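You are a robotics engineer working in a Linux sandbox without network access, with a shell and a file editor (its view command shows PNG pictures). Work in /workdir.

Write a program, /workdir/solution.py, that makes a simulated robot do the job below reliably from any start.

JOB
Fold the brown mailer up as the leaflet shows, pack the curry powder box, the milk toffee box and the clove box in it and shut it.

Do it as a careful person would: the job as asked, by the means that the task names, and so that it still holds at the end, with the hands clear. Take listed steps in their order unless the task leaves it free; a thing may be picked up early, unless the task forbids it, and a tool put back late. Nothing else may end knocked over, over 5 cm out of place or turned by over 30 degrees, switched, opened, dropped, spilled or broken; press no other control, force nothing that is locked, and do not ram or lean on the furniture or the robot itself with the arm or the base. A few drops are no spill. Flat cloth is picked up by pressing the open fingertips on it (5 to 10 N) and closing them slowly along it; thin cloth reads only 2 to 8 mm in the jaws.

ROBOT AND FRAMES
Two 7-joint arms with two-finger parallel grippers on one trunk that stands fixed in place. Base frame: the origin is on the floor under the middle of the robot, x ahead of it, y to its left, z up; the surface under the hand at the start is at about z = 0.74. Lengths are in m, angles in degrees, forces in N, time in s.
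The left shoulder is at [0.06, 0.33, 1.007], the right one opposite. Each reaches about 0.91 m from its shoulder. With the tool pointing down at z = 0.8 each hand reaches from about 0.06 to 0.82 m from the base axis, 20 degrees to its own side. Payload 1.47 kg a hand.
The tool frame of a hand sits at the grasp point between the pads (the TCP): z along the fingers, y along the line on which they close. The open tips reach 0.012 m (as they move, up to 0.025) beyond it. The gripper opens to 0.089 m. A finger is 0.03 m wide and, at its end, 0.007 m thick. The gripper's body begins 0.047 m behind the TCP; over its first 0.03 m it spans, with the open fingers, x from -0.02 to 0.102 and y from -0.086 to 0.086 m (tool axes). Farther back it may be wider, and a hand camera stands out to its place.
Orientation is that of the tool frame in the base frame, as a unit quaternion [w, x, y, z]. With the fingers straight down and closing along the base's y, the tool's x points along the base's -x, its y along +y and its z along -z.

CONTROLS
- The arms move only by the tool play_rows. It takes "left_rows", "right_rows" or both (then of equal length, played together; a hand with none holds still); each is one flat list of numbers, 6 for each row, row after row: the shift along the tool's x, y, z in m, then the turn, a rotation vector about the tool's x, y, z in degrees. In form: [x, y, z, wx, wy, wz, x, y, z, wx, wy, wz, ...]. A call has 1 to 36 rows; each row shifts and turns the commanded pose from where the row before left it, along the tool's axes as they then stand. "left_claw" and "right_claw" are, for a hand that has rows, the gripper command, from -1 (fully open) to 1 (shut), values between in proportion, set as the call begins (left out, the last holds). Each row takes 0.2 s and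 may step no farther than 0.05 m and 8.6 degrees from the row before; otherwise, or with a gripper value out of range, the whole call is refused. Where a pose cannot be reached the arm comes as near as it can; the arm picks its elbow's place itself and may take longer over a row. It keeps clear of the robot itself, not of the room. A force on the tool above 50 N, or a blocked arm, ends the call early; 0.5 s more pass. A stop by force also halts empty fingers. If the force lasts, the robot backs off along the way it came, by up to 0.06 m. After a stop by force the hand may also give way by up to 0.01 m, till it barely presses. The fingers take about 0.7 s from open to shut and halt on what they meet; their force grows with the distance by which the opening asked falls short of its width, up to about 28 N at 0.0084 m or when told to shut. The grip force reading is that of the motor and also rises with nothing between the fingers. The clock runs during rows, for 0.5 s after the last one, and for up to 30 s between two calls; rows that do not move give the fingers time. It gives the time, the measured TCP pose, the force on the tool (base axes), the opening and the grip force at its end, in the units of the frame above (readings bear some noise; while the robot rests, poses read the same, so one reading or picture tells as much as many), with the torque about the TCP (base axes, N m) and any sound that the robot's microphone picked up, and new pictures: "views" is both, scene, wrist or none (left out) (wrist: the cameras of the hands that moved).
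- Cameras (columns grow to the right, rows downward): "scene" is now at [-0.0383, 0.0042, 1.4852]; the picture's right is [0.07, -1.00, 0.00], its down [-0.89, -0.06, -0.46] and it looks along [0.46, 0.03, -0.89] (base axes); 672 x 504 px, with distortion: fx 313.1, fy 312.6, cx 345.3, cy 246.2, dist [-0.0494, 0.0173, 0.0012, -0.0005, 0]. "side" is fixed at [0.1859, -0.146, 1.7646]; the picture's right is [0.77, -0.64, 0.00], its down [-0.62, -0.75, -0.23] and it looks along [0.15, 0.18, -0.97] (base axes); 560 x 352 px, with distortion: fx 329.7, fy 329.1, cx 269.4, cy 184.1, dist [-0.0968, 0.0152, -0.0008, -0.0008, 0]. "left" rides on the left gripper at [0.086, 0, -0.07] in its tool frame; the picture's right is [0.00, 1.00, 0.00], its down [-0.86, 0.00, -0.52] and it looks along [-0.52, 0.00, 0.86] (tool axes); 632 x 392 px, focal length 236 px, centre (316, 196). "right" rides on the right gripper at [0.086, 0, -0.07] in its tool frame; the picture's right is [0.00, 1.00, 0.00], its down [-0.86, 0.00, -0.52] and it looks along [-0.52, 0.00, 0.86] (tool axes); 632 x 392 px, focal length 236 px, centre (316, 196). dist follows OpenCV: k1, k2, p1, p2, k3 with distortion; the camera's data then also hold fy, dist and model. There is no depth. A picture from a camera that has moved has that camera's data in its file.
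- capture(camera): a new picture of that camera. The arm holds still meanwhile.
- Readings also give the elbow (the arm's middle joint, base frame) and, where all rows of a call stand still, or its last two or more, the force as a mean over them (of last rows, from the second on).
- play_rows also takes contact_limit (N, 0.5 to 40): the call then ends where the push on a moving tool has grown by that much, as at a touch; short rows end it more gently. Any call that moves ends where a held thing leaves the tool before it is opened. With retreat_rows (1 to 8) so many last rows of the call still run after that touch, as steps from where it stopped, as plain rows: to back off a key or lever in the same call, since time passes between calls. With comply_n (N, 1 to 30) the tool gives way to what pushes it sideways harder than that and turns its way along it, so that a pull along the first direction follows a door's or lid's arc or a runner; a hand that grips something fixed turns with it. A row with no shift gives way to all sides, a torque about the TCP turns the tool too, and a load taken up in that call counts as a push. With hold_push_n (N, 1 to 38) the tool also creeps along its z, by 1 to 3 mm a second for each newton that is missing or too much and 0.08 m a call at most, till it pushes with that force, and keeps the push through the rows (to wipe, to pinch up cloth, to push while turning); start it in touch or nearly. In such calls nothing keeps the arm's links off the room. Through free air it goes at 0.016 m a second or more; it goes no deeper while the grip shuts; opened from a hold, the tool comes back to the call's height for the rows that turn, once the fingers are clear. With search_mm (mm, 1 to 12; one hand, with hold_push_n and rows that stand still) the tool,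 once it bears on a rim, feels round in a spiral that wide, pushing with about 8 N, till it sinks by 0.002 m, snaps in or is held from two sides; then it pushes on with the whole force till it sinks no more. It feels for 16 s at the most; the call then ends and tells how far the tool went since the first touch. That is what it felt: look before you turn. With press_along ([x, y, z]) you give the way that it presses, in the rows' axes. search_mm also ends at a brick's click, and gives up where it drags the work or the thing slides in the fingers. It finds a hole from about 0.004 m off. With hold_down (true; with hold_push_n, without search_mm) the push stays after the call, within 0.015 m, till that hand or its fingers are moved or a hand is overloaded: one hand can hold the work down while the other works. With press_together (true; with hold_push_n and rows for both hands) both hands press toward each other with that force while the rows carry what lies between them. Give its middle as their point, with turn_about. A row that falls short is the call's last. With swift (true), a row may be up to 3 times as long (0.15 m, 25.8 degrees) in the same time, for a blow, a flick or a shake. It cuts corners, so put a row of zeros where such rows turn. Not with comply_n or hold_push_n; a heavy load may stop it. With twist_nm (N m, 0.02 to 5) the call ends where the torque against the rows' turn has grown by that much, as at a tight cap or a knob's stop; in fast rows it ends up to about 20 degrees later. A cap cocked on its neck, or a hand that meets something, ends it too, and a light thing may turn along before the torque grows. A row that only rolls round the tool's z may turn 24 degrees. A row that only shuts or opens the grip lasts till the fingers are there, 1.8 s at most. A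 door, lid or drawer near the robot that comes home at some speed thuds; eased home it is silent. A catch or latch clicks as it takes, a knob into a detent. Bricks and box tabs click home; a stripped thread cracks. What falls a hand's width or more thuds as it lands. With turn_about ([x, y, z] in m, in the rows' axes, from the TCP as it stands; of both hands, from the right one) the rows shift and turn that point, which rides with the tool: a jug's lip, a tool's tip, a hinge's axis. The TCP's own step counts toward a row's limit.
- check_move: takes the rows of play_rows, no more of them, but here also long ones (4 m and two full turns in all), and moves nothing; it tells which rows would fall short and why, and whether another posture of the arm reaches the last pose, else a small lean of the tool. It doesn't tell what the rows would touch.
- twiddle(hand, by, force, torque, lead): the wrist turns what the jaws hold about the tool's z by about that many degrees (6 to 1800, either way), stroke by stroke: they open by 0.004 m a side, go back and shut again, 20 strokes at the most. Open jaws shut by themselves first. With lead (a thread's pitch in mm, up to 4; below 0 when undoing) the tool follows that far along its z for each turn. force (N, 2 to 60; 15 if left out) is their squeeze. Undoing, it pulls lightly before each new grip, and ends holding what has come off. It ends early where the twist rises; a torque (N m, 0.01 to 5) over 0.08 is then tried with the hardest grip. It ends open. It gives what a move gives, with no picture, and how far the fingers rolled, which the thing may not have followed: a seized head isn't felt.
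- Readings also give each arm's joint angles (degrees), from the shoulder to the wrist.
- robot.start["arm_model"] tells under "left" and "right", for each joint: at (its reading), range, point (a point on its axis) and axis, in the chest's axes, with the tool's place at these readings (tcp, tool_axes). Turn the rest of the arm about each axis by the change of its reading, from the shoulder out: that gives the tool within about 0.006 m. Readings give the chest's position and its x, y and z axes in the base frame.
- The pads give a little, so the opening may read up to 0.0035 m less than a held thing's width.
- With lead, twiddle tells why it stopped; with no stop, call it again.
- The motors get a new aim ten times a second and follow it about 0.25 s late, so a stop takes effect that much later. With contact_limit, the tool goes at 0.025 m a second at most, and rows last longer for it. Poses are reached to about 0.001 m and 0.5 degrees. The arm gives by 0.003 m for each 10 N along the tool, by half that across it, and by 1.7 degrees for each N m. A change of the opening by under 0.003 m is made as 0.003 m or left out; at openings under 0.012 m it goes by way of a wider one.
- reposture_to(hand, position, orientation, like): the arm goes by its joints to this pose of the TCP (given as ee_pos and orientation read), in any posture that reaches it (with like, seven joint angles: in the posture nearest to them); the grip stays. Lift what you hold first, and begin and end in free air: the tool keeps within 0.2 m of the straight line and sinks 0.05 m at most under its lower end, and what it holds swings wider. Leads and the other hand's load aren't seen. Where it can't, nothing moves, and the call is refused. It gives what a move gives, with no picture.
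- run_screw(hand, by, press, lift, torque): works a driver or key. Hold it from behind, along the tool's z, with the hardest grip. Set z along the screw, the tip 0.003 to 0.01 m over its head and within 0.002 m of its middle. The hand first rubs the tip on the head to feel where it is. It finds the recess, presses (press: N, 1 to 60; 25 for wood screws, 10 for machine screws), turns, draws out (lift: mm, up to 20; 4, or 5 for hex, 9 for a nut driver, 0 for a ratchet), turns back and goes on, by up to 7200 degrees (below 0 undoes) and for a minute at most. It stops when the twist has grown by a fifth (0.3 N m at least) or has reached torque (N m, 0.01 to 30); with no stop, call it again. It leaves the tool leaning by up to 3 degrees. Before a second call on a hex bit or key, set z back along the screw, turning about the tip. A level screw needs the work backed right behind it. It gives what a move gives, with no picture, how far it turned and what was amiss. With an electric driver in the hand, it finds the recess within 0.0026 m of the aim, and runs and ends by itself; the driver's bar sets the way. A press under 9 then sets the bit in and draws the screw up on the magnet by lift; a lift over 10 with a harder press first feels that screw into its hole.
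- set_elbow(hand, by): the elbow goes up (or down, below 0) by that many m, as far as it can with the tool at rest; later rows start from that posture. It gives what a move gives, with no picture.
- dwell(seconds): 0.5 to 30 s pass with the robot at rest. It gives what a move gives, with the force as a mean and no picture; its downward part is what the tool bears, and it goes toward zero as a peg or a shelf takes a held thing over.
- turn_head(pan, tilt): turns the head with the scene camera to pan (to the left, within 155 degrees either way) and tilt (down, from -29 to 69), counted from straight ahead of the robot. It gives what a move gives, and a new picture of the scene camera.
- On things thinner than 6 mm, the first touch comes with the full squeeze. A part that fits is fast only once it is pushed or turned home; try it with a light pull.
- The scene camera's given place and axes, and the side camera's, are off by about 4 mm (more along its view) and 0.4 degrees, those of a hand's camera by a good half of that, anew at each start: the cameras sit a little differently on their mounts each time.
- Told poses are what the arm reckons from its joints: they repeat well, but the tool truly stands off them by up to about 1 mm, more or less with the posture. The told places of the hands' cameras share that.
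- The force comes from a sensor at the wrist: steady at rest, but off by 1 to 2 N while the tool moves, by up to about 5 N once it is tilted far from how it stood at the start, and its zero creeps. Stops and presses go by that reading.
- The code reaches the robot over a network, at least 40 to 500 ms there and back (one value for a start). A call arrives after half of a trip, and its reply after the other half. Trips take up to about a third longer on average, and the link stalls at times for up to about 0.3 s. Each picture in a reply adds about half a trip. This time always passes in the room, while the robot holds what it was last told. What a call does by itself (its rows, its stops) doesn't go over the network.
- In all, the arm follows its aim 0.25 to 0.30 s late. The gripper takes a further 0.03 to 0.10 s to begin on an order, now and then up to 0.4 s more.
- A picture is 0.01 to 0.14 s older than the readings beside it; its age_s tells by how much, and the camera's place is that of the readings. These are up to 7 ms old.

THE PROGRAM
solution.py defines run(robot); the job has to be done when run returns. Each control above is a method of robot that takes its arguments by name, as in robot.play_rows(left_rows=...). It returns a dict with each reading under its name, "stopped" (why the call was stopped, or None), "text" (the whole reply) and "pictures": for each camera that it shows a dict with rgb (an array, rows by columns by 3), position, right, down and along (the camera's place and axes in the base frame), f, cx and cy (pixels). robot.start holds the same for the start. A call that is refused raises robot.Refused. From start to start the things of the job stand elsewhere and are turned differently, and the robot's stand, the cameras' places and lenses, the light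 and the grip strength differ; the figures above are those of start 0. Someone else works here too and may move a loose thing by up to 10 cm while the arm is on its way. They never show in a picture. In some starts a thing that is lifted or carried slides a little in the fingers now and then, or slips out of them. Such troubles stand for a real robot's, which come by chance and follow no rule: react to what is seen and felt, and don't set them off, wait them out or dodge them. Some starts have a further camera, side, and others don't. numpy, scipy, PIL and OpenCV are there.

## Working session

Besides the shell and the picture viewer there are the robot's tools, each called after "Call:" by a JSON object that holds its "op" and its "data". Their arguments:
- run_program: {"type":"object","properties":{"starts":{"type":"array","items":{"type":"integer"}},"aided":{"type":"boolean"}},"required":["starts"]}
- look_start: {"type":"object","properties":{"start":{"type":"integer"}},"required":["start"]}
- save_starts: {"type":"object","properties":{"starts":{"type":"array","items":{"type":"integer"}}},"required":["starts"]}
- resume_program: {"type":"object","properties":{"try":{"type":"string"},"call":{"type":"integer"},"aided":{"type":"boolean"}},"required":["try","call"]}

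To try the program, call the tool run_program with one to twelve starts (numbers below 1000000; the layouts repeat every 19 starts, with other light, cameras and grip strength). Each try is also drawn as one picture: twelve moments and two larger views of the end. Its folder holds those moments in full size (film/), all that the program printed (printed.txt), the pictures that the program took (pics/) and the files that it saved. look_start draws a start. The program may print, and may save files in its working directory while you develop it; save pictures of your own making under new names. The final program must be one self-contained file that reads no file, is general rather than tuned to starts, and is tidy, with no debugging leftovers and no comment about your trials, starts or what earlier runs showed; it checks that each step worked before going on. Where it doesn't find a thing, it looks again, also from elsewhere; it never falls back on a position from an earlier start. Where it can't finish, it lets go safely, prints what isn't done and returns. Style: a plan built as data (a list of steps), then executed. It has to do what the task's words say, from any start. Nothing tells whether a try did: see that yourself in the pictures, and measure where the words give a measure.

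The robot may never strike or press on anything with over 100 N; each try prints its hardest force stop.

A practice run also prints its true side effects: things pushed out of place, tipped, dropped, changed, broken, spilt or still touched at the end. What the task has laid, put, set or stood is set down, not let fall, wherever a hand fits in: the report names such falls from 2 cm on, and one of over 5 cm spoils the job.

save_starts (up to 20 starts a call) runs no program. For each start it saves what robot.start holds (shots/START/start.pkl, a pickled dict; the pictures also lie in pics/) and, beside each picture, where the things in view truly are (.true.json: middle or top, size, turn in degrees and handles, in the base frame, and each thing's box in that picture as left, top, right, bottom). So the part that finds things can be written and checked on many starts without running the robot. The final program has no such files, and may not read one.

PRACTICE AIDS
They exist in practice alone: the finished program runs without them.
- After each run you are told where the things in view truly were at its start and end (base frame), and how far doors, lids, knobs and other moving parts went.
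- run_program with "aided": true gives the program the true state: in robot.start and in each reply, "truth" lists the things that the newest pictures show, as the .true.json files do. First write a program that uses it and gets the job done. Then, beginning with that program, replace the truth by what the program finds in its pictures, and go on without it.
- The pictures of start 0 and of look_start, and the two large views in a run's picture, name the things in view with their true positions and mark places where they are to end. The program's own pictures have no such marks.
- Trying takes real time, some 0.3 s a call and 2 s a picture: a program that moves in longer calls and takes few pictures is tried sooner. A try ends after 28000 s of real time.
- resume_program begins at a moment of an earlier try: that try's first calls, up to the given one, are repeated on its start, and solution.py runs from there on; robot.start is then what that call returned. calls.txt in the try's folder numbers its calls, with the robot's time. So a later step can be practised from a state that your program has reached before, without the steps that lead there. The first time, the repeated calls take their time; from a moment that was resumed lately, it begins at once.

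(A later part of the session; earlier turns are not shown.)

View /workdir/pics/a.png

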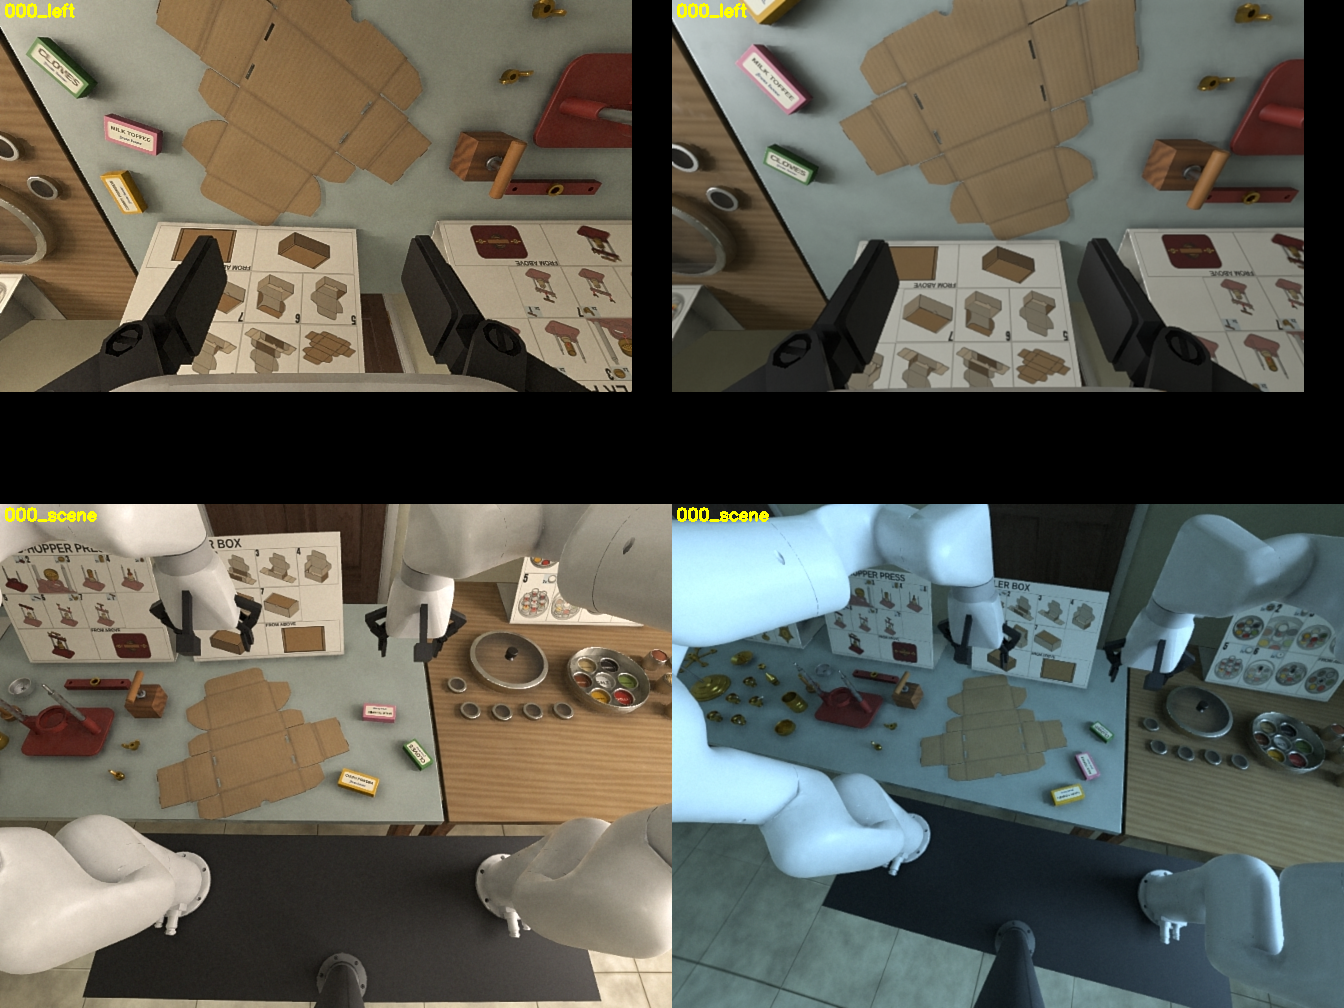

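```bash
cd /workdir; ls; ls dev tools; cat dev/lib1.py
```

```text
__pycache__
dev
pics
runs
shots
solution.py
start0
tools
dev:
e1.py
e10.py
e11.py
e12.py
e13.py
e14.py
e15.py
e16.py
e17.py
e2.py
e3.py
e4.py
e5.py
e6.py
e7.py
e8.py
e9.py
fold.py
lib0.py
lib1.py
shut.py

tools:
b.sh
clear.py
geo.py
grip.py
l.sh
mont.py
pic.py
s.sh
top.py
import numpy as np, cv2, pickle
np.set_printoptions(suppress=True,linewidth=200)
from scipy.spatial.transform import Rotation as Rot

def rz(a): return Rot.from_euler('z',a,degrees=True).as_matrix()
def qmat(q): return Rot.from_quat([q[1],q[2],q[3],q[0]]).as_matrix()
FLIP=np.diag([1.,-1,-1])
def attitude(az,lu,lv): return Rot.from_rotvec([-lv,lu,0],degrees=True).as_matrix()@rz(az)@FLIP
def reach(g): return 25.6-55+np.sqrt(55**2-(g/2-9)**2)
def claw_of(g): return float(np.clip(np.interp(g,[0,17.5,44.5,88.9],[1,.6,0,-1]),-1,1))
SIGN={'left':1,'right':-1}
LOG=open('log.txt','w')
def log(*a): print(*a,file=LOG,flush=True)
SHORT={'back wall':'B','front wall':'F','lid':'Lid','tuck flap':'T'}
def short(n):
    n=n.replace('brown mailer ','')
    if n in SHORT: return SHORT[n]
    w=n.split(); return w[0][0]+{'back ear':'BE','front ear':'FE','outer wall':'O','inner wall':'I','wall top':'Top','lid wing':'W'}[' '.join(w[1:])]

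class Bot:
    """state per hand: [x,y,z (mm, base, TCP), az, lean_x, lean_y]"""
    def __init__(s,robot):
        s.r=robot; s.last=robot.start; s.cmd={}; s.gap={}; s.O=np.array([0,0,740.]); s.yaw=0.; s.n=0; s.watch=None
        for h in SIGN:
            if robot.start['t']>0: s.cmd[h]=np.array([0,0,0,-30*SIGN[h],0,0.])
            else: s.cmd[h]=np.array([0,0,0,-180*SIGN[h],0,0.])
            s.sync(h); s.gap[h]=s.last[h+'_finger_gap']*1000
    def meas(s,h):
        R=qmat(s.last[h+'_orientation']); up=-R[:,2]
        t=np.degrees(np.arccos(np.clip(up[2],-1,1))); l=up[:2]/max(np.hypot(*up[:2]),1e-9)*t
        Q=Rot.from_rotvec([-l[1],l[0],0],degrees=True).as_matrix().T@R
        az=np.degrees(np.arctan2(Q[1,0],Q[0,0])); mid=s.cmd[h][3] if h in s.cmd else -30*SIGN[h]
        az=(az-mid+180)%360-180+mid
        return np.array([*(np.array(s.last[h+'_ee_pos'])*1000),az,*l])
    def sync(s,h): s.cmd[h]=s.meas(h)
    def truth(s): return {t['name']:t for t in s.last.get('truth',[])}
    def frame_truth(s):
        T=s.truth(); m=T['brown mailer']; s.O=np.array([m['centre'][0]*1000,m['centre'][1]*1000,740.]); s.yaw=m['yaw']+90
        K={'left outer wall':(0,95.8),'right outer wall':(0,-95.8),'back wall':(56.5,0),'front wall':(-56.5,0)}
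        a=[(0,0)]; q=[s.O[:2]]
        for k,v in K.items():
            if 'brown mailer '+k in T: a.append(v); q.append(np.array(T['brown mailer '+k]['pivot'][:2])*1000)
        a=np.array(a)@[1,1j]; q=np.array(q)@[1,1j]
        if len(a)>2:
            w=np.degrees(np.angle(np.sum((q-q.mean())*np.conj(a-a.mean())))); s.yaw=(s.yaw+w)/2
            o=np.mean(q-a*np.exp(1j*np.radians(s.yaw))); s.O[:2]=o.real,o.imag
        log('   frame',np.round(s.O,1),round(s.yaw,1))
    def P(s,h,u,v,z,az,lu=0,lv=0,pt=(0,0,0),gap=None):
        g=s.gap[h] if gap is None else gap
        M=rz(s.yaw); l=M@[lu,lv,0]; R=attitude(az+s.yaw,l[0],l[1])
        return np.array([*(s.O+M@[u,v,z]-R@(np.array(pt,float)+[0,0,reach(g)])),az+s.yaw,l[0],l[1]])
    def tip(s,h,pt=(0,0,0)):
        m=s.meas(h); R=attitude(*m[3:])
        return rz(-s.yaw)@(m[:3]+R@(np.array(pt,float)+[0,0,reach(s.last[h+'_finger_gap']*1000)])-s.O)
    def force(s,h): return rz(-s.yaw)@np.array(s.last.get(h+'_mean force',s.last[h+'_contact_force']))
    def need(s,a,b,step,ang):
        d=np.degrees(Rot.from_matrix(attitude(*a[3:]).T@attitude(*b[3:])).magnitude())
        d=max(d,np.linalg.norm(b[3:]-a[3:]))
        return max(1,int(np.ceil(max(np.linalg.norm(b[:3]-a[:3])/step,d/ang)-1e-6)))
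    def move(s,step=40,ang=8,hold=0,tag='',lgap=None,rgap=None,left=None,right=None,**kw):
        W={h:(w if isinstance(w,list) else [w]) for h,w in(('left',left),('right',right)) if w is not None}
        G={h:g for h,g in(('left',lgap),('right',rgap)) if g is not None}
        for h in G: W.setdefault(h,[s.cmd[h]]); s.gap[h]=G[h]
        for h in W:
            e=s.meas(h)-s.cmd[h]
            if np.linalg.norm(e[:3])>1.8 and not any(w is s.cmd[h] for w in W[h]): s.sync(h)
        n=max(map(len,W.values())); path={h:[s.cmd[h]] for h in W}
        for h in W: W[h]=W[h]+[W[h][-1]]*(n-len(W[h]))
        for k in range(n):
            m=max(s.need(path[h][-1],W[h][k],step,ang) for h in W)
            for h in W:
                a=path[h][-1]; path[h]+=[a+(W[h][k]-a)*j/m for j in range(1,m+1)]
        for h in W: path[h]+=[path[h][-1]]*hold
        N=len(next(iter(path.values())))-1
        for i in range(0,N,36):
            a={}
            for h in W:
                part=path[h][i:i+37]; rows=[]
                for p,q in zip(part,part[1:]):
                    R=attitude(*p[3:]); rows+=list(R.T@(q[:3]-p[:3])/1000)+list(Rot.from_matrix(R.T@attitude(*q[3:])).as_rotvec(degrees=True))
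                a[h+'_rows']=[float(x) for x in rows]; s.cmd[h]=part[-1]
                if h in G and i==0: a[h+'_claw']=claw_of(G[h])
            s.last=s.r.play_rows(**a,**kw); s.n+=1
            if s.last['stopped']:
                for h in W: s.sync(h)
                break
        txt=''
        for h in W:
            e=s.meas(h)-s.cmd[h]
            txt+=f" {h[0]} tip{np.round(s.tip(h),1)} F{np.round(s.force(h),1)}"
            if 'hold_push_n' in kw and not kw.get('hold_down'): s.sync(h)
            elif 'hold_push_n' in kw: s.sync(h)
            elif np.linalg.norm(e[:3])>3.5 or np.linalg.norm(e[3:])>1.5: txt+=f" ERR{np.round(e).astype(int)} J{np.round(s.last[h+'_joint angles']).astype(int)}"
            if h in G: txt+=f" gap{s.last[h+'_finger_gap']*1000:.1f}"
        for h in SIGN:
            if h not in W and np.linalg.norm(s.force(h))>1.8: txt+=f" ({h[0]} {np.round(s.tip(h),1)} F{np.round(s.force(h),1)})"
        st=s.last['stopped']
        extra={k:v for k,v in s.last.items() if k not in s.r.start and 'mean' not in k and 'allow' not in k and not k.startswith('stop') and 'still' not in k}
        snd=[l for l in s.last['text'].splitlines() if 'sound' in l or 'click' in l or 'heard' in l]
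        if snd: extra['SND']=snd
        log(s.n,tag,txt,('TOUCH' if 'as much as' in st else 'HELD' if 'held thing' in st else st[:110]) if st else '',extra if extra else '',s.ang(s.watch) if s.watch else '')
        return st
    def cap(s,cam='side',tag=''):
        r=s.r.capture(camera=cam); s.n+=1
        if 'truth' in r: s.last=dict(s.last,truth=r['truth']); s.angles(tag+' '+cam)
        return r['pictures'][cam]
    def ang(s,only=None):
        T=s.truth(); m=T.get('brown mailer')
        return ' '.join(f"{short(n)}={t['now']+0:.0f}" for n,t in sorted(T.items()) if 'now' in t and 'mailer' in n and (short(n) in only if only else abs(t['now'])>1))+(' | %s %d %d'%(np.round(rz(-s.yaw)@(np.array(m['centre'])*1000-s.O)).astype(int),m['yaw']+90-round(s.yaw),m['tilt']) if m else '')
    def angles(s,tag=''):
        log('   >>',s.n,tag,s.ang())
    def along(s,h,d): return [float(x) for x in attitude(*s.cmd[h][3:]).T@rz(s.yaw)@np.array(d,float)/np.linalg.norm(d)]
    def rel(s,h,du=0,dv=0,dz=0):
        c=s.cmd[h].copy(); c[:3]+=rz(s.yaw)@[du,dv,dz]; return c
```

```bash
cd /workdir; cat dev/fold.py
```

```text
def sd(a): return np.sin(np.radians(a))
def cd(a): return np.cos(np.radians(a))
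class Side:
    """poses in the frame of one wall: x outward from the floor's middle, s along the hinge (to the left of outward)"""
    def __init__(s,b,h,az,turn=0): s.b,s.h,s.az,s.turn=b,h,az,turn; s.M=rz(az); s.flip=np.array([cd(turn),cd(turn),1]) if turn%180==0 else np.ones(3)
    def __call__(s,x,y,z,lean=0,roll=0,yaw=0,pt=(0,0,0),gap=None):
        p=s.M@[x,y,z]; l=s.M@[lean,roll,0]
        return s.b.P(s.h,*p,s.az+s.turn+yaw,l[0],l[1],pt=s.flip*pt,gap=gap)
    def tip(s,pt=(0,0,0)): return s.M.T@s.b.tip(s.h,s.flip*pt)
    def force(s): return s.M.T@s.b.force(s.h)
    def along(s,d): return s.b.along(s.h,s.M@np.array(d,float))
    def move(s,w,gap=None,**k):
        if gap is not None: k[s.h[0]+'gap']=gap
        return s.b.move(**{s.h:w},**k)
    def settle(s,w,**k):
        s.b.sync(s.h); return s.move(w,**k)

def hold(b,h,pose,N=25):
    b.move(**{h:pose(40)}); b.move(**{h:pose(13)})
    b.move(**{h:pose(-2)},step=3,contact_limit=3,tag='hold')
    b.move(**{h:b.cmd[h]},hold=6,hold_push_n=N,hold_down=True,press_along=b.along(h,[0,0,-1]))
def up(b,h,dz):
    b.sync(h); b.move(**{h:[b.rel(h,dz=8),b.rel(h,dz=dz)]},step=20)
def look(b,cam='side'):
    b.cap(cam); b.frame_truth()
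def dwell(b,t,tag=''):
    b.last=b.r.dwell(seconds=t); log('   dwell',tag,np.round(b.force('left'),1),np.round(b.force('right'),1),b.ang())
C=(-15,0,0)
def pry(S,edge,y,N,h=6,n=3,g=40):
    b=S.b; w=g/2+3.5; PT={1:(-15,w,0),-1:(-15,-w,0)}
    def at(s,x,z,roll,yaw): return S(x,y-w*s,z,roll=roll*s,yaw=-yaw*s,pt=PT[s],gap=g)
    S.move(at(1,edge+8,30,0,4),gap=g,hold=1)
    S.move(at(1,edge+8,6,0,4))
    S.move(at(1,edge+8,-3,0,4),step=3,contact_limit=2,tag='table')
    z0=S.tip(PT[1])[2]+0.6
    S.move(at(1,edge+7,z0,0,4))
    S.move(at(1,edge-8,z0,0,4),step=2,contact_limit=2,tag='edge')
    k=lambda:dict(hold_push_n=N,press_along=S.along([-1,0,0]))
    S.move(b.cmd[S.h],hold=4,tag='press',**k())
    r=np.degrees(np.arcsin(h/(g+10))); s=1
    for i in range(n):
        x=S.tip(PT[s])[0]
        S.move([at(s,x,z0+h,r,4),at(s,x,z0+h,r,0),at(-s,x,z0+.3,-r,4)],step=1,ang=1.5,tag='walk',**k()); s=-s
    x=S.tip(PT[s])[0]
    S.move([at(s,x,z0+1,0,4),at(s,x,z0+1,0,0)],step=1.5,ang=2,tag='level',**k())
    return S.tip(C)
def on(hinge,r,th): return np.array([hinge+r*cd(th)+1.5*sd(th),1.5+r*sd(th)-1.5*cd(th)])
def swing(S,y,x,L,z0,T,Fmax):
    ph=np.degrees(np.arcsin(z0/L)); hx=x-L*cd(ph)+1.5; log('hinge',hx)
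    def edge(t): return S(hx+np.interp(t,[ph,30],[L,L-1.5])*cd(t),y,L*sd(t)-np.interp(t,[ph,90],[z0-1,12]),pt=C)
    S.b.sync(S.h)
    for t in T:
        S.move([edge(q) for q in np.atleast_1d(t)],step=6,hold=3,tag=f'arc{t}')
        f=S.force()[0]
        if f>Fmax: hx+=min(2,(f-Fmax+.6)*.6)
    log('hinge',hx)
    return hx
def front(b):
    L=lambda *a,**k:b.P('left',*a,**k); R=lambda *a,**k:b.P('right',*a,**k)
    b.move(left=L(0,100,220,-90),right=R(-100,-200,220,170),lgap=0,rgap=0)
    b.move(left=L(32,10,100,90,40,10),right=R(-140,-40,80,170))
    hold(b,'left',lambda z:L(32,10,z,90,40,10),30)
    b.cap(); b.watch=['F','lFE']
    S=Side(b,'right',180); y=42
    pry(S,117,y,6); th=15
    for t in (30,45,58):
        x,_,z=S.tip(C); d=on(0,60.5,t)-on(0,60.5,th); th=t
        S.move(S(x+d[0],y,z+d[1],pt=C),step=1.5,hold_push_n=5,press_along=S.along([-1,0,0]),tag='arc')
    def push(th,r=52): x,z=on(52,r,th); return S(x,y,z,pt=C)
    S.move([S(on(52,60.5,70)[0],y,46,pt=C)]+[push(t) for t in range(90,151,10)],step=5,hold=2,tag='over')
    dwell(b,6)
    S.move([push(t) for t in range(140,89,-10)]+[S(85,y,50,pt=C),S(90,y,100,pt=C)],step=8,hold=2,tag='free')
    up(b,'left',100)
    b.move(left=L(0,200,220,0),right=R(-60,-100,200,90))
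def drag(b,x,y,yaw):
    R=lambda *a,**k:b.P('right',*a,**k)
    b.move(right=R(-58,-30,90,90,gap=30),rgap=30)
    b.move(right=R(-58,-30,28,90))
    b.move(right=R(-58,-30,28,90,gap=3),rgap=0,hold=5,tag='grip')
    a=np.array([*b.O[:2],b.yaw]); W=[]
    for f in np.linspace(0,1,6)[1:]:
        q=a+(np.array([x,y,yaw])-a)*f; b.O[:2]=q[:2]; b.yaw=q[2]; W.append(R(-58,-30,28,90,gap=3))
    b.move(right=W,step=10,ang=3,hold=2,tag='dragged')
    b.move(rgap=30,hold=3); up(b,'right',90)
def back(b):
    L=lambda *a,**k:b.P('left',*a,**k); R=lambda *a,**k:b.P('right',*a,**k)
    b.watch=['B','Lid','T','lBE']
    S=Side(b,'left',0,-180); y=-35
    b.move(right=R(-25,-145,130,-90,0,-30,gap=0),rgap=0,left=S(260,y,280))
    hold(b,'right',lambda z:R(-25,-145,z,-90,0,-30,pt=(15,0,0)),30)
    b.cap()
    S.move(S(289,y,60,pt=C))
    x,_,z=pry(S,281,y,3,h=11,n=4)
    hx=swing(S,y,x,224.3,34,[12,16,20,24,28,33,39,46,(55,65,75,85)],2.2)
    def push(th,r,yaw=0):
        x,z=on(hx,r,th); return S(x+15,y,z,yaw=yaw)
    S.move([push(t,205) for t in(95,105,115)],step=12,tag='top')
    S.move(push(120,205,180),gap=0,tag='spin')
    S.move([push(122,150,180),push(120,100,180),push(120,52,180)],step=10,tag='down')
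    S.move([push(t,52,180) for t in(130,138)],step=4,hold=2,tag='over')
    S.move(b.cmd['left'],hold=36,hold_push_n=11,press_along=S.along([-sd(140),0,cd(140)]),tag='crease')
    b.cap()
    S.move([push(t,52,180) for t in(140,125,115)]+[S(75,y,50,yaw=180,lean=5),S(130,y,55,yaw=180,lean=5),S(130,y,260,yaw=180)],step=10,tag='free')
    up(b,'right',120)

HAND={1:'left',-1:'right'}
def hold_floor(b,s):
    """the hand of side s holds the floor"""
    h=HAND[s]
    if s<0: A=(-90,-5,-12); pose=lambda z:b.P(h,-4,-55,z,*A,pt=(15,0,0),gap=0)
    else: A=(-180,-5,4); pose=lambda z:b.P(h,-30,40,z,*A,pt=(15,0,0),gap=0)
    b.move(**{h:b.P(h,-40,110*s,170,*A,gap=0),h[0]+'gap':0}); b.move(**{h:pose(90)}); hold(b,h,pose,25)
def unhold(b,s):
    h=HAND[s]; up(b,h,80); b.move(**{h:b.P(h,-60,200*s,170,90*s if 0 else (b.cmd[h][3]-b.yaw),-5,10*s)})
def ear(b,s,e,peak=138):
    h=HAND[s]
    def att(t):
        if e<0: return (-135,0,8) if s>0 else (-45,-10,-10)
        T=[30,40,60,90,110,130]
        return s*np.interp(t,T,[5,15,20,30,30,30]),np.interp(t,T,[-26,-24,-22,-20,-22,-16]),s*np.interp(t,T,[38,35,35,35,38,42])
    def at(t,back=0,z=7):
        A=att(t); R=attitude(*A); K=np.array([R@[x,y*w,z] for x in(-15,15) for y in(-1,1) for w,z in((6.5,0),(12,-10))])
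        d=np.array([-e*sd(t),s*cd(t),0]); n=np.array([e*cd(t),s*sd(t),0]); k=K[np.argmin(K@n)]
        r=np.interp(t,[60,80],[45,41]) if e>0 else 39
        p=np.array([e*57.5,s*92.4,z-K[:,2].min()])+d*(r-.7*k@d)+n*(1.5+back-k@n)
        return b.P(h,*p,*A,gap=0)
    b.watch=['B','F','Lid',h[0]+'BE',h[0]+'FE',h[0]+'W']
    a=at(-12,6); out=lambda dv,dz:np.r_[a[:3]+rz(b.yaw)@[0,dv*s,dz],a[3:]]
    b.move(**{h:b.P(h,0,230*s,170,*att(0),gap=0),h[0]+'gap':0})
    b.move(**{h:[out(70,100),out(30,25),a]},step=25,tag='by ear')
    for T in(range(0,46,15),range(60,91,15),[105,120,130,peak]): b.move(**{h:[at(t) for t in T]},step=6,hold=2,tag='ear')
    dwell(b,5)
    b.move(**{h:[at(t) for t in(125,110,95,80)]+[at(68,4)]},step=8,tag='back')
    b.move(**{h:b.rel(h,-25*(e>0),60*s,80)},step=20,tag='out')
def go(b,**k):
    for i in range(4):
        st=b.move(**k)
        if not st or 'held' not in st: break
def hold_front(b):
    R=lambda z,g,u=-56.5:b.P('right',u,-55,z,-90,0,-6,pt=(15,0,0),gap=g)
    b.move(right=R(100,34,-60),rgap=34); b.move(right=[R(40,34,-60),R(8,34)],step=12)
    b.move(right=R(6,3),rgap=0,hold=5,tag='grip F')
    b.move(right=b.cmd['right'],hold=12,hold_push_n=22,hold_down=True,press_along=b.along('right',[0,0,-1]),tag='hold F')
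def right_back(b):
    R=lambda u,v,z:b.P('right',u,v,z,-90,0,-15,gap=0)
    b.move(rgap=30,hold=4); up(b,'right',100)
    b.move(right=[R(-60,-80,265),R(130,-55,265),R(130,-55,200)],rgap=0)
    b.move(right=R(47,-55,200),step=10,hold=2,tag='B')
def free_lid(b):
    R=lambda u,v,z:b.P('right',u,v,z,-90,0,-15,gap=0)
    b.move(right=[R(110,-55,200),R(110,-55,265)],step=15,tag='B free'); b.move(right=R(-40,-90,265))
def side(b,s):
    h=HAND[s]; S=Side(b,h,90*s,-180*s); c=h[0]; y=3*s; G=c+'gap'
    b.watch=['B','F',c+'BE',c+'FE',c+'O',c+'Top',c+'I']
    b.move(**{h:S(232,0,130,pt=C,gap=52),G:52})
    x,_,z=pry(S,224.5,0,3.5,h=9,n=3,g=52)
    hx=x-124.5; b.sync(h); log('hinge',hx)
    def edge(t): return S(hx+126*cd(t),0,127*sd(t),lean=np.interp(t,[10,18,40,68],[0,35,35,0]),pt=(-15,0,-21))
    for T in((12,14,16,18),(24,30),(40,50,60,68)): S.move([edge(t) for t in T],step=6,ang=5,hold=2,tag=f'arc{T}')
    x,_,z=S.tip(C)
    b.move(**{h:[b.P(h,-2,s*(x+15*cd(p)+(12+26*(p<1))*sd(p)),z,-s*(90+p),-8*p/90,0,gap=0) for p in range(0,91,15)],G:0},step=8,tag='spin')
    def at(x,z,g=0): return b.P(h,-2,s*(x+g/2),z,-180*s,-8,0,gap=g)
    def face(a,r,t): return np.array([95.8-7*sd(t)-r*sd(a)+1.5*cd(a),62.4+7*cd(t)+r*cd(a)+1.5*sd(a)])
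    b.move(**{h:[at(135,95),at(116,92)]},step=6,tag='up')
    for A in([15,35,55,75],[90]):
        b.move(**{h:[at(face(a,21,max(a-12,a/2))[0]+6.5,face(a,21,max(a-12,a/2))[1]+1) for a in A]},step=4,hold=2,tag=f'over{A}')
    if s>0: right_back(b)
    b.move(**{h:at(74,64)},step=2,hold=2,tag='crease')
    if s>0: free_lid(b); hold_front(b)
    roll(b,s)
def roll(b,s):
    h=HAND[s]; c=h[0]; G=c+'gap'
    b.watch=['B','F',c+'BE',c+'FE',c+'O',c+'Top',c+'I']
    def at(x,z,g=0): return b.P(h,-2,s*(x+g/2),z,-180*s,-8,0,gap=g)
    def face(a,r,t): return np.array([95.8-7*sd(t)-r*sd(a)+1.5*cd(a),62.4+7*cd(t)+r*cd(a)+1.5*sd(a)])
    b.move(**{h:[at(70,72),at(60,76)]},step=4,hold=2,tag='out')
    for g in(14,25,36,47,56): b.move(**{h:at(60-g*.08,76,g),G:g},step=8,tag='open')
    b.move(**{h:[at(53,66,56),at(50,57,56)]},step=4,hold=2,tag='100')
    for a,r in((115,43),(130,45),(143,49),(153,52),(160,52)):
        x,z=face(a,r,88); g=99.5-x
        go(b,**{h:at(x,z+1,g),G:g},step=4,hold=2,tag=f'down{a}')
    z+=1
    for g in(23,17,11,0,0,0):
        z+=np.clip((b.force(h)[2]+1)*.4,0,3)
        go(b,**{h:at(98-max(g,10),z,max(g,10)),G:g},step=2,hold=3,tag=f'narrow{g}')
        if b.last[h+'_finger_gap']<.0102: break
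    for i in range(3):
        if 'click' in b.last.get('heard',''): break
        b.move(**{h:b.rel(h,dz=-2)},step=1,hold=2,tag='drag')
    b.move(**{G:24},hold=4,tag='open'); b.sync(h)
    b.move(**{h:at(80.3,85,24)},step=10)
    b.move(**{h:at(91,80),G:0},hold=3)
    b.move(**{h:at(91,60)},step=3,contact_limit=3,tag='touch')
    b.move(**{h:b.cmd[h]},hold=12,hold_push_n=24,press_along=b.along(h,[0,0,-1]),tag='seat')
    up(b,h,70)
def hold_wall(b,s):
    h=HAND[s]; G=h[0]+'gap'
    def at(z,g): return b.P(h,-4,s*92.3,z,-180*s,-10,0,gap=g)
    b.move(**{h:at(90,30),G:30}); b.move(**{h:at(12,30)},step=10,contact_limit=8); b.move(**{h:at(11,9),G:0},hold=5,tag='grip wall')
    b.move(**{h:b.cmd[h]},hold=12,hold_push_n=20,hold_down=True,press_along=b.along(h,[0,0,-1]),tag='hold wall')
```

```bash
cd /workdir; cat dev/shut.py; cat dev/e12.py
```

```text
def resume(robot,l,r):
    b=Bot(robot); b.cmd['left'][3]=l; b.cmd['right'][3]=r; b.sync('left'); b.sync('right'); look(b); return b
def pack(b,name,width,v,slide):
    t=b.truth()[name]; c=np.array(t['centre'])*1000; az=(t['yaw']-10)%180+10; log(t)
    def src(z,g): return np.array([*(np.array([c[0],c[1],740+z])-attitude(az,12*cd(az),12*sd(az))@[0,0,reach(g)]),az,12*cd(az),12*sd(az)])
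    b.move(right=src(150,70),rgap=70); b.move(right=src(9,width),step=20,contact_limit=None) if 0 else b.move(right=src(9,width),step=20)
    f=b.force('right'); b.move(rgap=0,hold=6,tag='grip')
    b.move(right=src(150,width),hold=3,tag='lift'); log('weight',b.force('right')-f)
    R=lambda v,z,g=width,u=3:b.P('right',u,v,z,180,-12,0,gap=g)
    b.move(right=[R(-150,150,u=-30),R(v,150,u=-10)]); b.move(right=R(v,20),step=15,tag='in')
    b.move(right=R(v,9),step=2,contact_limit=2,tag='down')
    b.move(rgap=width+5,hold=3,tag='open'); b.sync('right'); b.move(right=R(v,50,width+5),step=15)
    if slide:
        s=np.sign(v); b.move(right=R(v-s*(width/2+16),45,0),rgap=0,hold=2); b.move(right=R(v-s*(width/2+16),13,0),step=10)
        b.move(right=R(s*(72-width-6.5),13,0),step=4,tag='slide'); b.move(right=[R(s*(66-width-6.5),13,0),R(0,50,0)])
    b.move(right=[R(0,150,u=-10),R(-150,150,u=-30)])
    b.cap(); log([(n[:5],np.round(rz(-b.yaw)@(np.array(q['centre'])*1000-b.O)),round(q['yaw']-b.yaw)) for n,q in b.truth().items() if 'box' in n])
def clamp_flap(b,s):
    h=HAND[s]; G=h[0]+'gap'; H=lambda z,g,u=56:b.P(h,u,35*s,z,-90,0,0,gap=g)
    b.move(**{h:[b.P(h,-20,150*s,270,-90),H(270,50,50)],G:50}); b.move(**{h:H(195,50,50)},step=15)
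    b.move(**{h:H(195,3),G:0},hold=5,tag='clamp')
    b.move(**{h:b.cmd[h]},hold=6,hold_push_n=5,hold_down=True,press_along=b.along(h,[0,0,-1]),tag='press')
def unclamp(b,s):
    h=HAND[s]; b.move(**{h[0]+'gap':40},hold=3); up(b,h,70); b.move(**{h:b.P(h,-20,200*s,270,-90)})
def wing(b,s,peak=152):
    h=HAND[s]; A=(-180*s,0,55*s); R=attitude(*A)
    K=np.array([R@[x,y*w,z] for x in(-15,15) for y in(-1,1) for w,z in((6.5,0),(12,-10))])
    def at(t,back=0):
        d=np.array([-sd(t),s*cd(t),0]); n=np.array([cd(t),s*sd(t),0]); k=K[np.argmin(K@n+1e-3*K[:,1]*s)]
        r=np.interp(t,[0,60,90],[30,36,40])
        if t>90: r=38
        k=np.array([np.interp(t,[60,120],[-15,15]),-4*s,0])
        return b.P(h,*(np.array([56,84.4*s,128])+d*(r-k@d)+n*(1.5+back-(K[:4]@n).min()-(0 if t>20 else 0))),*A,gap=0)
    b.watch=['B','Lid','T',h[0]+'W']
    b.move(**{h:[b.P(h,0,230*s,200,-180*s,0,30*s,gap=0),b.P(h,85,200*s,170,*A,gap=0)],h[0]+'gap':0})
    b.move(**{h:at(0,12)},step=20,tag='by wing')
    for T in([0,15,30,45],[60,75,90],[105,120,135],[peak]): b.move(**{h:[at(t) for t in T]},step=6,hold=2,tag='wing')
    dwell(b,5)
    b.move(**{h:[at(t) for t in(135,120,105,90)]+[at(75,8)]},step=8,tag='back')
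    b.move(**{h:b.rel(h,-10,60*s,40)},step=20,tag='out'); b.move(**{h:b.P(h,-30,230*s,230,-135*s)})
def lidpt(L,a,out=1.5): return np.array([57-a*sd(L)+out*cd(L),62.4+a*cd(L)+out*sd(L)])
def flappt(L,T,r,out=1.5): return lidpt(L,109.6,0)+np.array([-r*sd(L+T)+out*cd(L+T),r*cd(L+T)+out*sd(L+T)])
def hold_side(b):
    def at(z,g): return b.P('right',-30,-92.3,z,180,-14,0,gap=g)
    b.move(right=[b.P('right',-70,-150,200,180,-14,0),at(100,30)],rgap=30); b.move(right=at(25,30),step=10,contact_limit=8); b.move(right=at(24,9),rgap=0,hold=5,tag='grip wall')
    b.move(right=b.cmd['right'],hold=10,hold_push_n=15,hold_down=True,press_along=b.along('right',[0,0,-1]),tag='hold wall')
def kink(b):
    def H(t,r,g=3): u,z=flappt(0,t,r,0); return b.P('left',u,45,z,-90,-t,0,gap=g)
    b.watch=['B','Lid','T']
    b.move(left=[b.P('left',-20,150,270,-90),H(0,100,50)],lgap=50); b.move(left=H(0,22.5,50),step=15); b.move(left=H(0,22.5),lgap=0,hold=5,tag='clamp')
    b.move(left=[H(t,22.5) for t in(10,20,30,40,50)],ang=5,hold=3,tag='kink'); dwell(b,3)
    b.move(left=[H(t,22.5) for t in(40,27)],ang=5); b.move(lgap=30,hold=3); b.sync('left'); b.move(left=H(27,90,30),step=15,tag='off')
def Lf(b,u,z,v=0): return b.P('left',u,v,z,-180,-8,20,pt=(-15,6.5,0),gap=0)
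def flap(b,TP):
    def edge(T,dz=0): u,z=flappt(2,T,54); return b.P('left',u,35,z+dz,-180,0,10,pt=(0,6.5,0),gap=0)
    def face(T): u,z=flappt(2,T,40); return b.P('left',u,35,z,-180,0,10,pt=(-15,6.5,0),gap=0)
    b.move(left=edge(25,50),lgap=0); b.move(left=edge(25,3),step=20)
    for T in([35,50],[60,70,80,90]): b.move(left=[edge(t) for t in T],step=5,hold=2,tag='edge')
    b.move(left=[face(100),face(TP)],step=5,hold=2,tag='face'); dwell(b,4)
    b.move(left=[face(95),edge(80),edge(65),edge(60,50)],step=8,tag='free')
    b.move(rgap=30,hold=3); up(b,'right',110); b.move(right=b.P('right',-40,-200,230,90))
def shut(b,TP=112):
    b.watch=['B','F','Lid','T','lW','rW']
    def Rt(L,a,back=0): u,z=lidpt(L,a,-1.5+back); return b.P('right',u,0,z,0,12,-20,pt=(-15,6.5,0),gap=0)
    def face(L,T,back=0): return Lf(b,*flappt(L,T,37,1.5+back))
    b.move(right=[b.P('right',0,-200,270,0),b.P('right',110,-60,250,0,12,-20)],rgap=0)
    b.move(right=[Rt(2,110,25),Rt(2,60,25),Rt(2,60,4)],step=20,tag='behind')
    b.move(left=[face(3,62,30),face(3,62,8)],step=15)
    for A in([(6,70),(12,80)],[(20,90),(30,95)],[(40,100),(48,106)],[(54,TP),(58,TP)],[(62,TP),(68,TP-4)]):
        b.move(left=[face(*a) for a in A],right=[Rt(L,60) for L,T in A],step=5,hold=2,tag=f'L{A}')
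    b.move(left=[face(68,100,0),face(68,100,14)],step=5,hold=2,tag='let go'); b.move(left=b.P('left',-100,150,180,-180,0,14))
    b.move(right=[Rt(L,a) for L,a in((72,60),(78,62),(84,70),(88,80))],step=4,hold=2,tag='lid')
    b.move(right=b.cmd['right'],hold=15,hold_push_n=12,press_along=b.along('right',[0,0,-1]),tag='press'); dwell(b,5)
    b.move(right=b.rel('right',dz=8),step=2,hold=2,tag='ease'); b.move(right=b.rel('right',dz=6),step=2,hold=2,tag='ease'); up(b,'right',120); b.cap(); dwell(b,20); b.cap()
def run(robot):
    b=Bot(robot); b.frame_truth(); back(b)
    b.move(left=b.P('left',0,250,260,-120)); look(b)
    b.move(right=b.P('right',-60,-100,200,90)); drag(b,390,190,0); look(b)
    b.move(right=b.P('right',-60,-230,170,0))
    hold_floor(b,1); b.cap(); ear(b,-1,1); ear(b,-1,-1); unhold(b,1); look(b)
    hold_floor(b,-1); b.cap(); ear(b,1,1); ear(b,1,-1); look(b)
```

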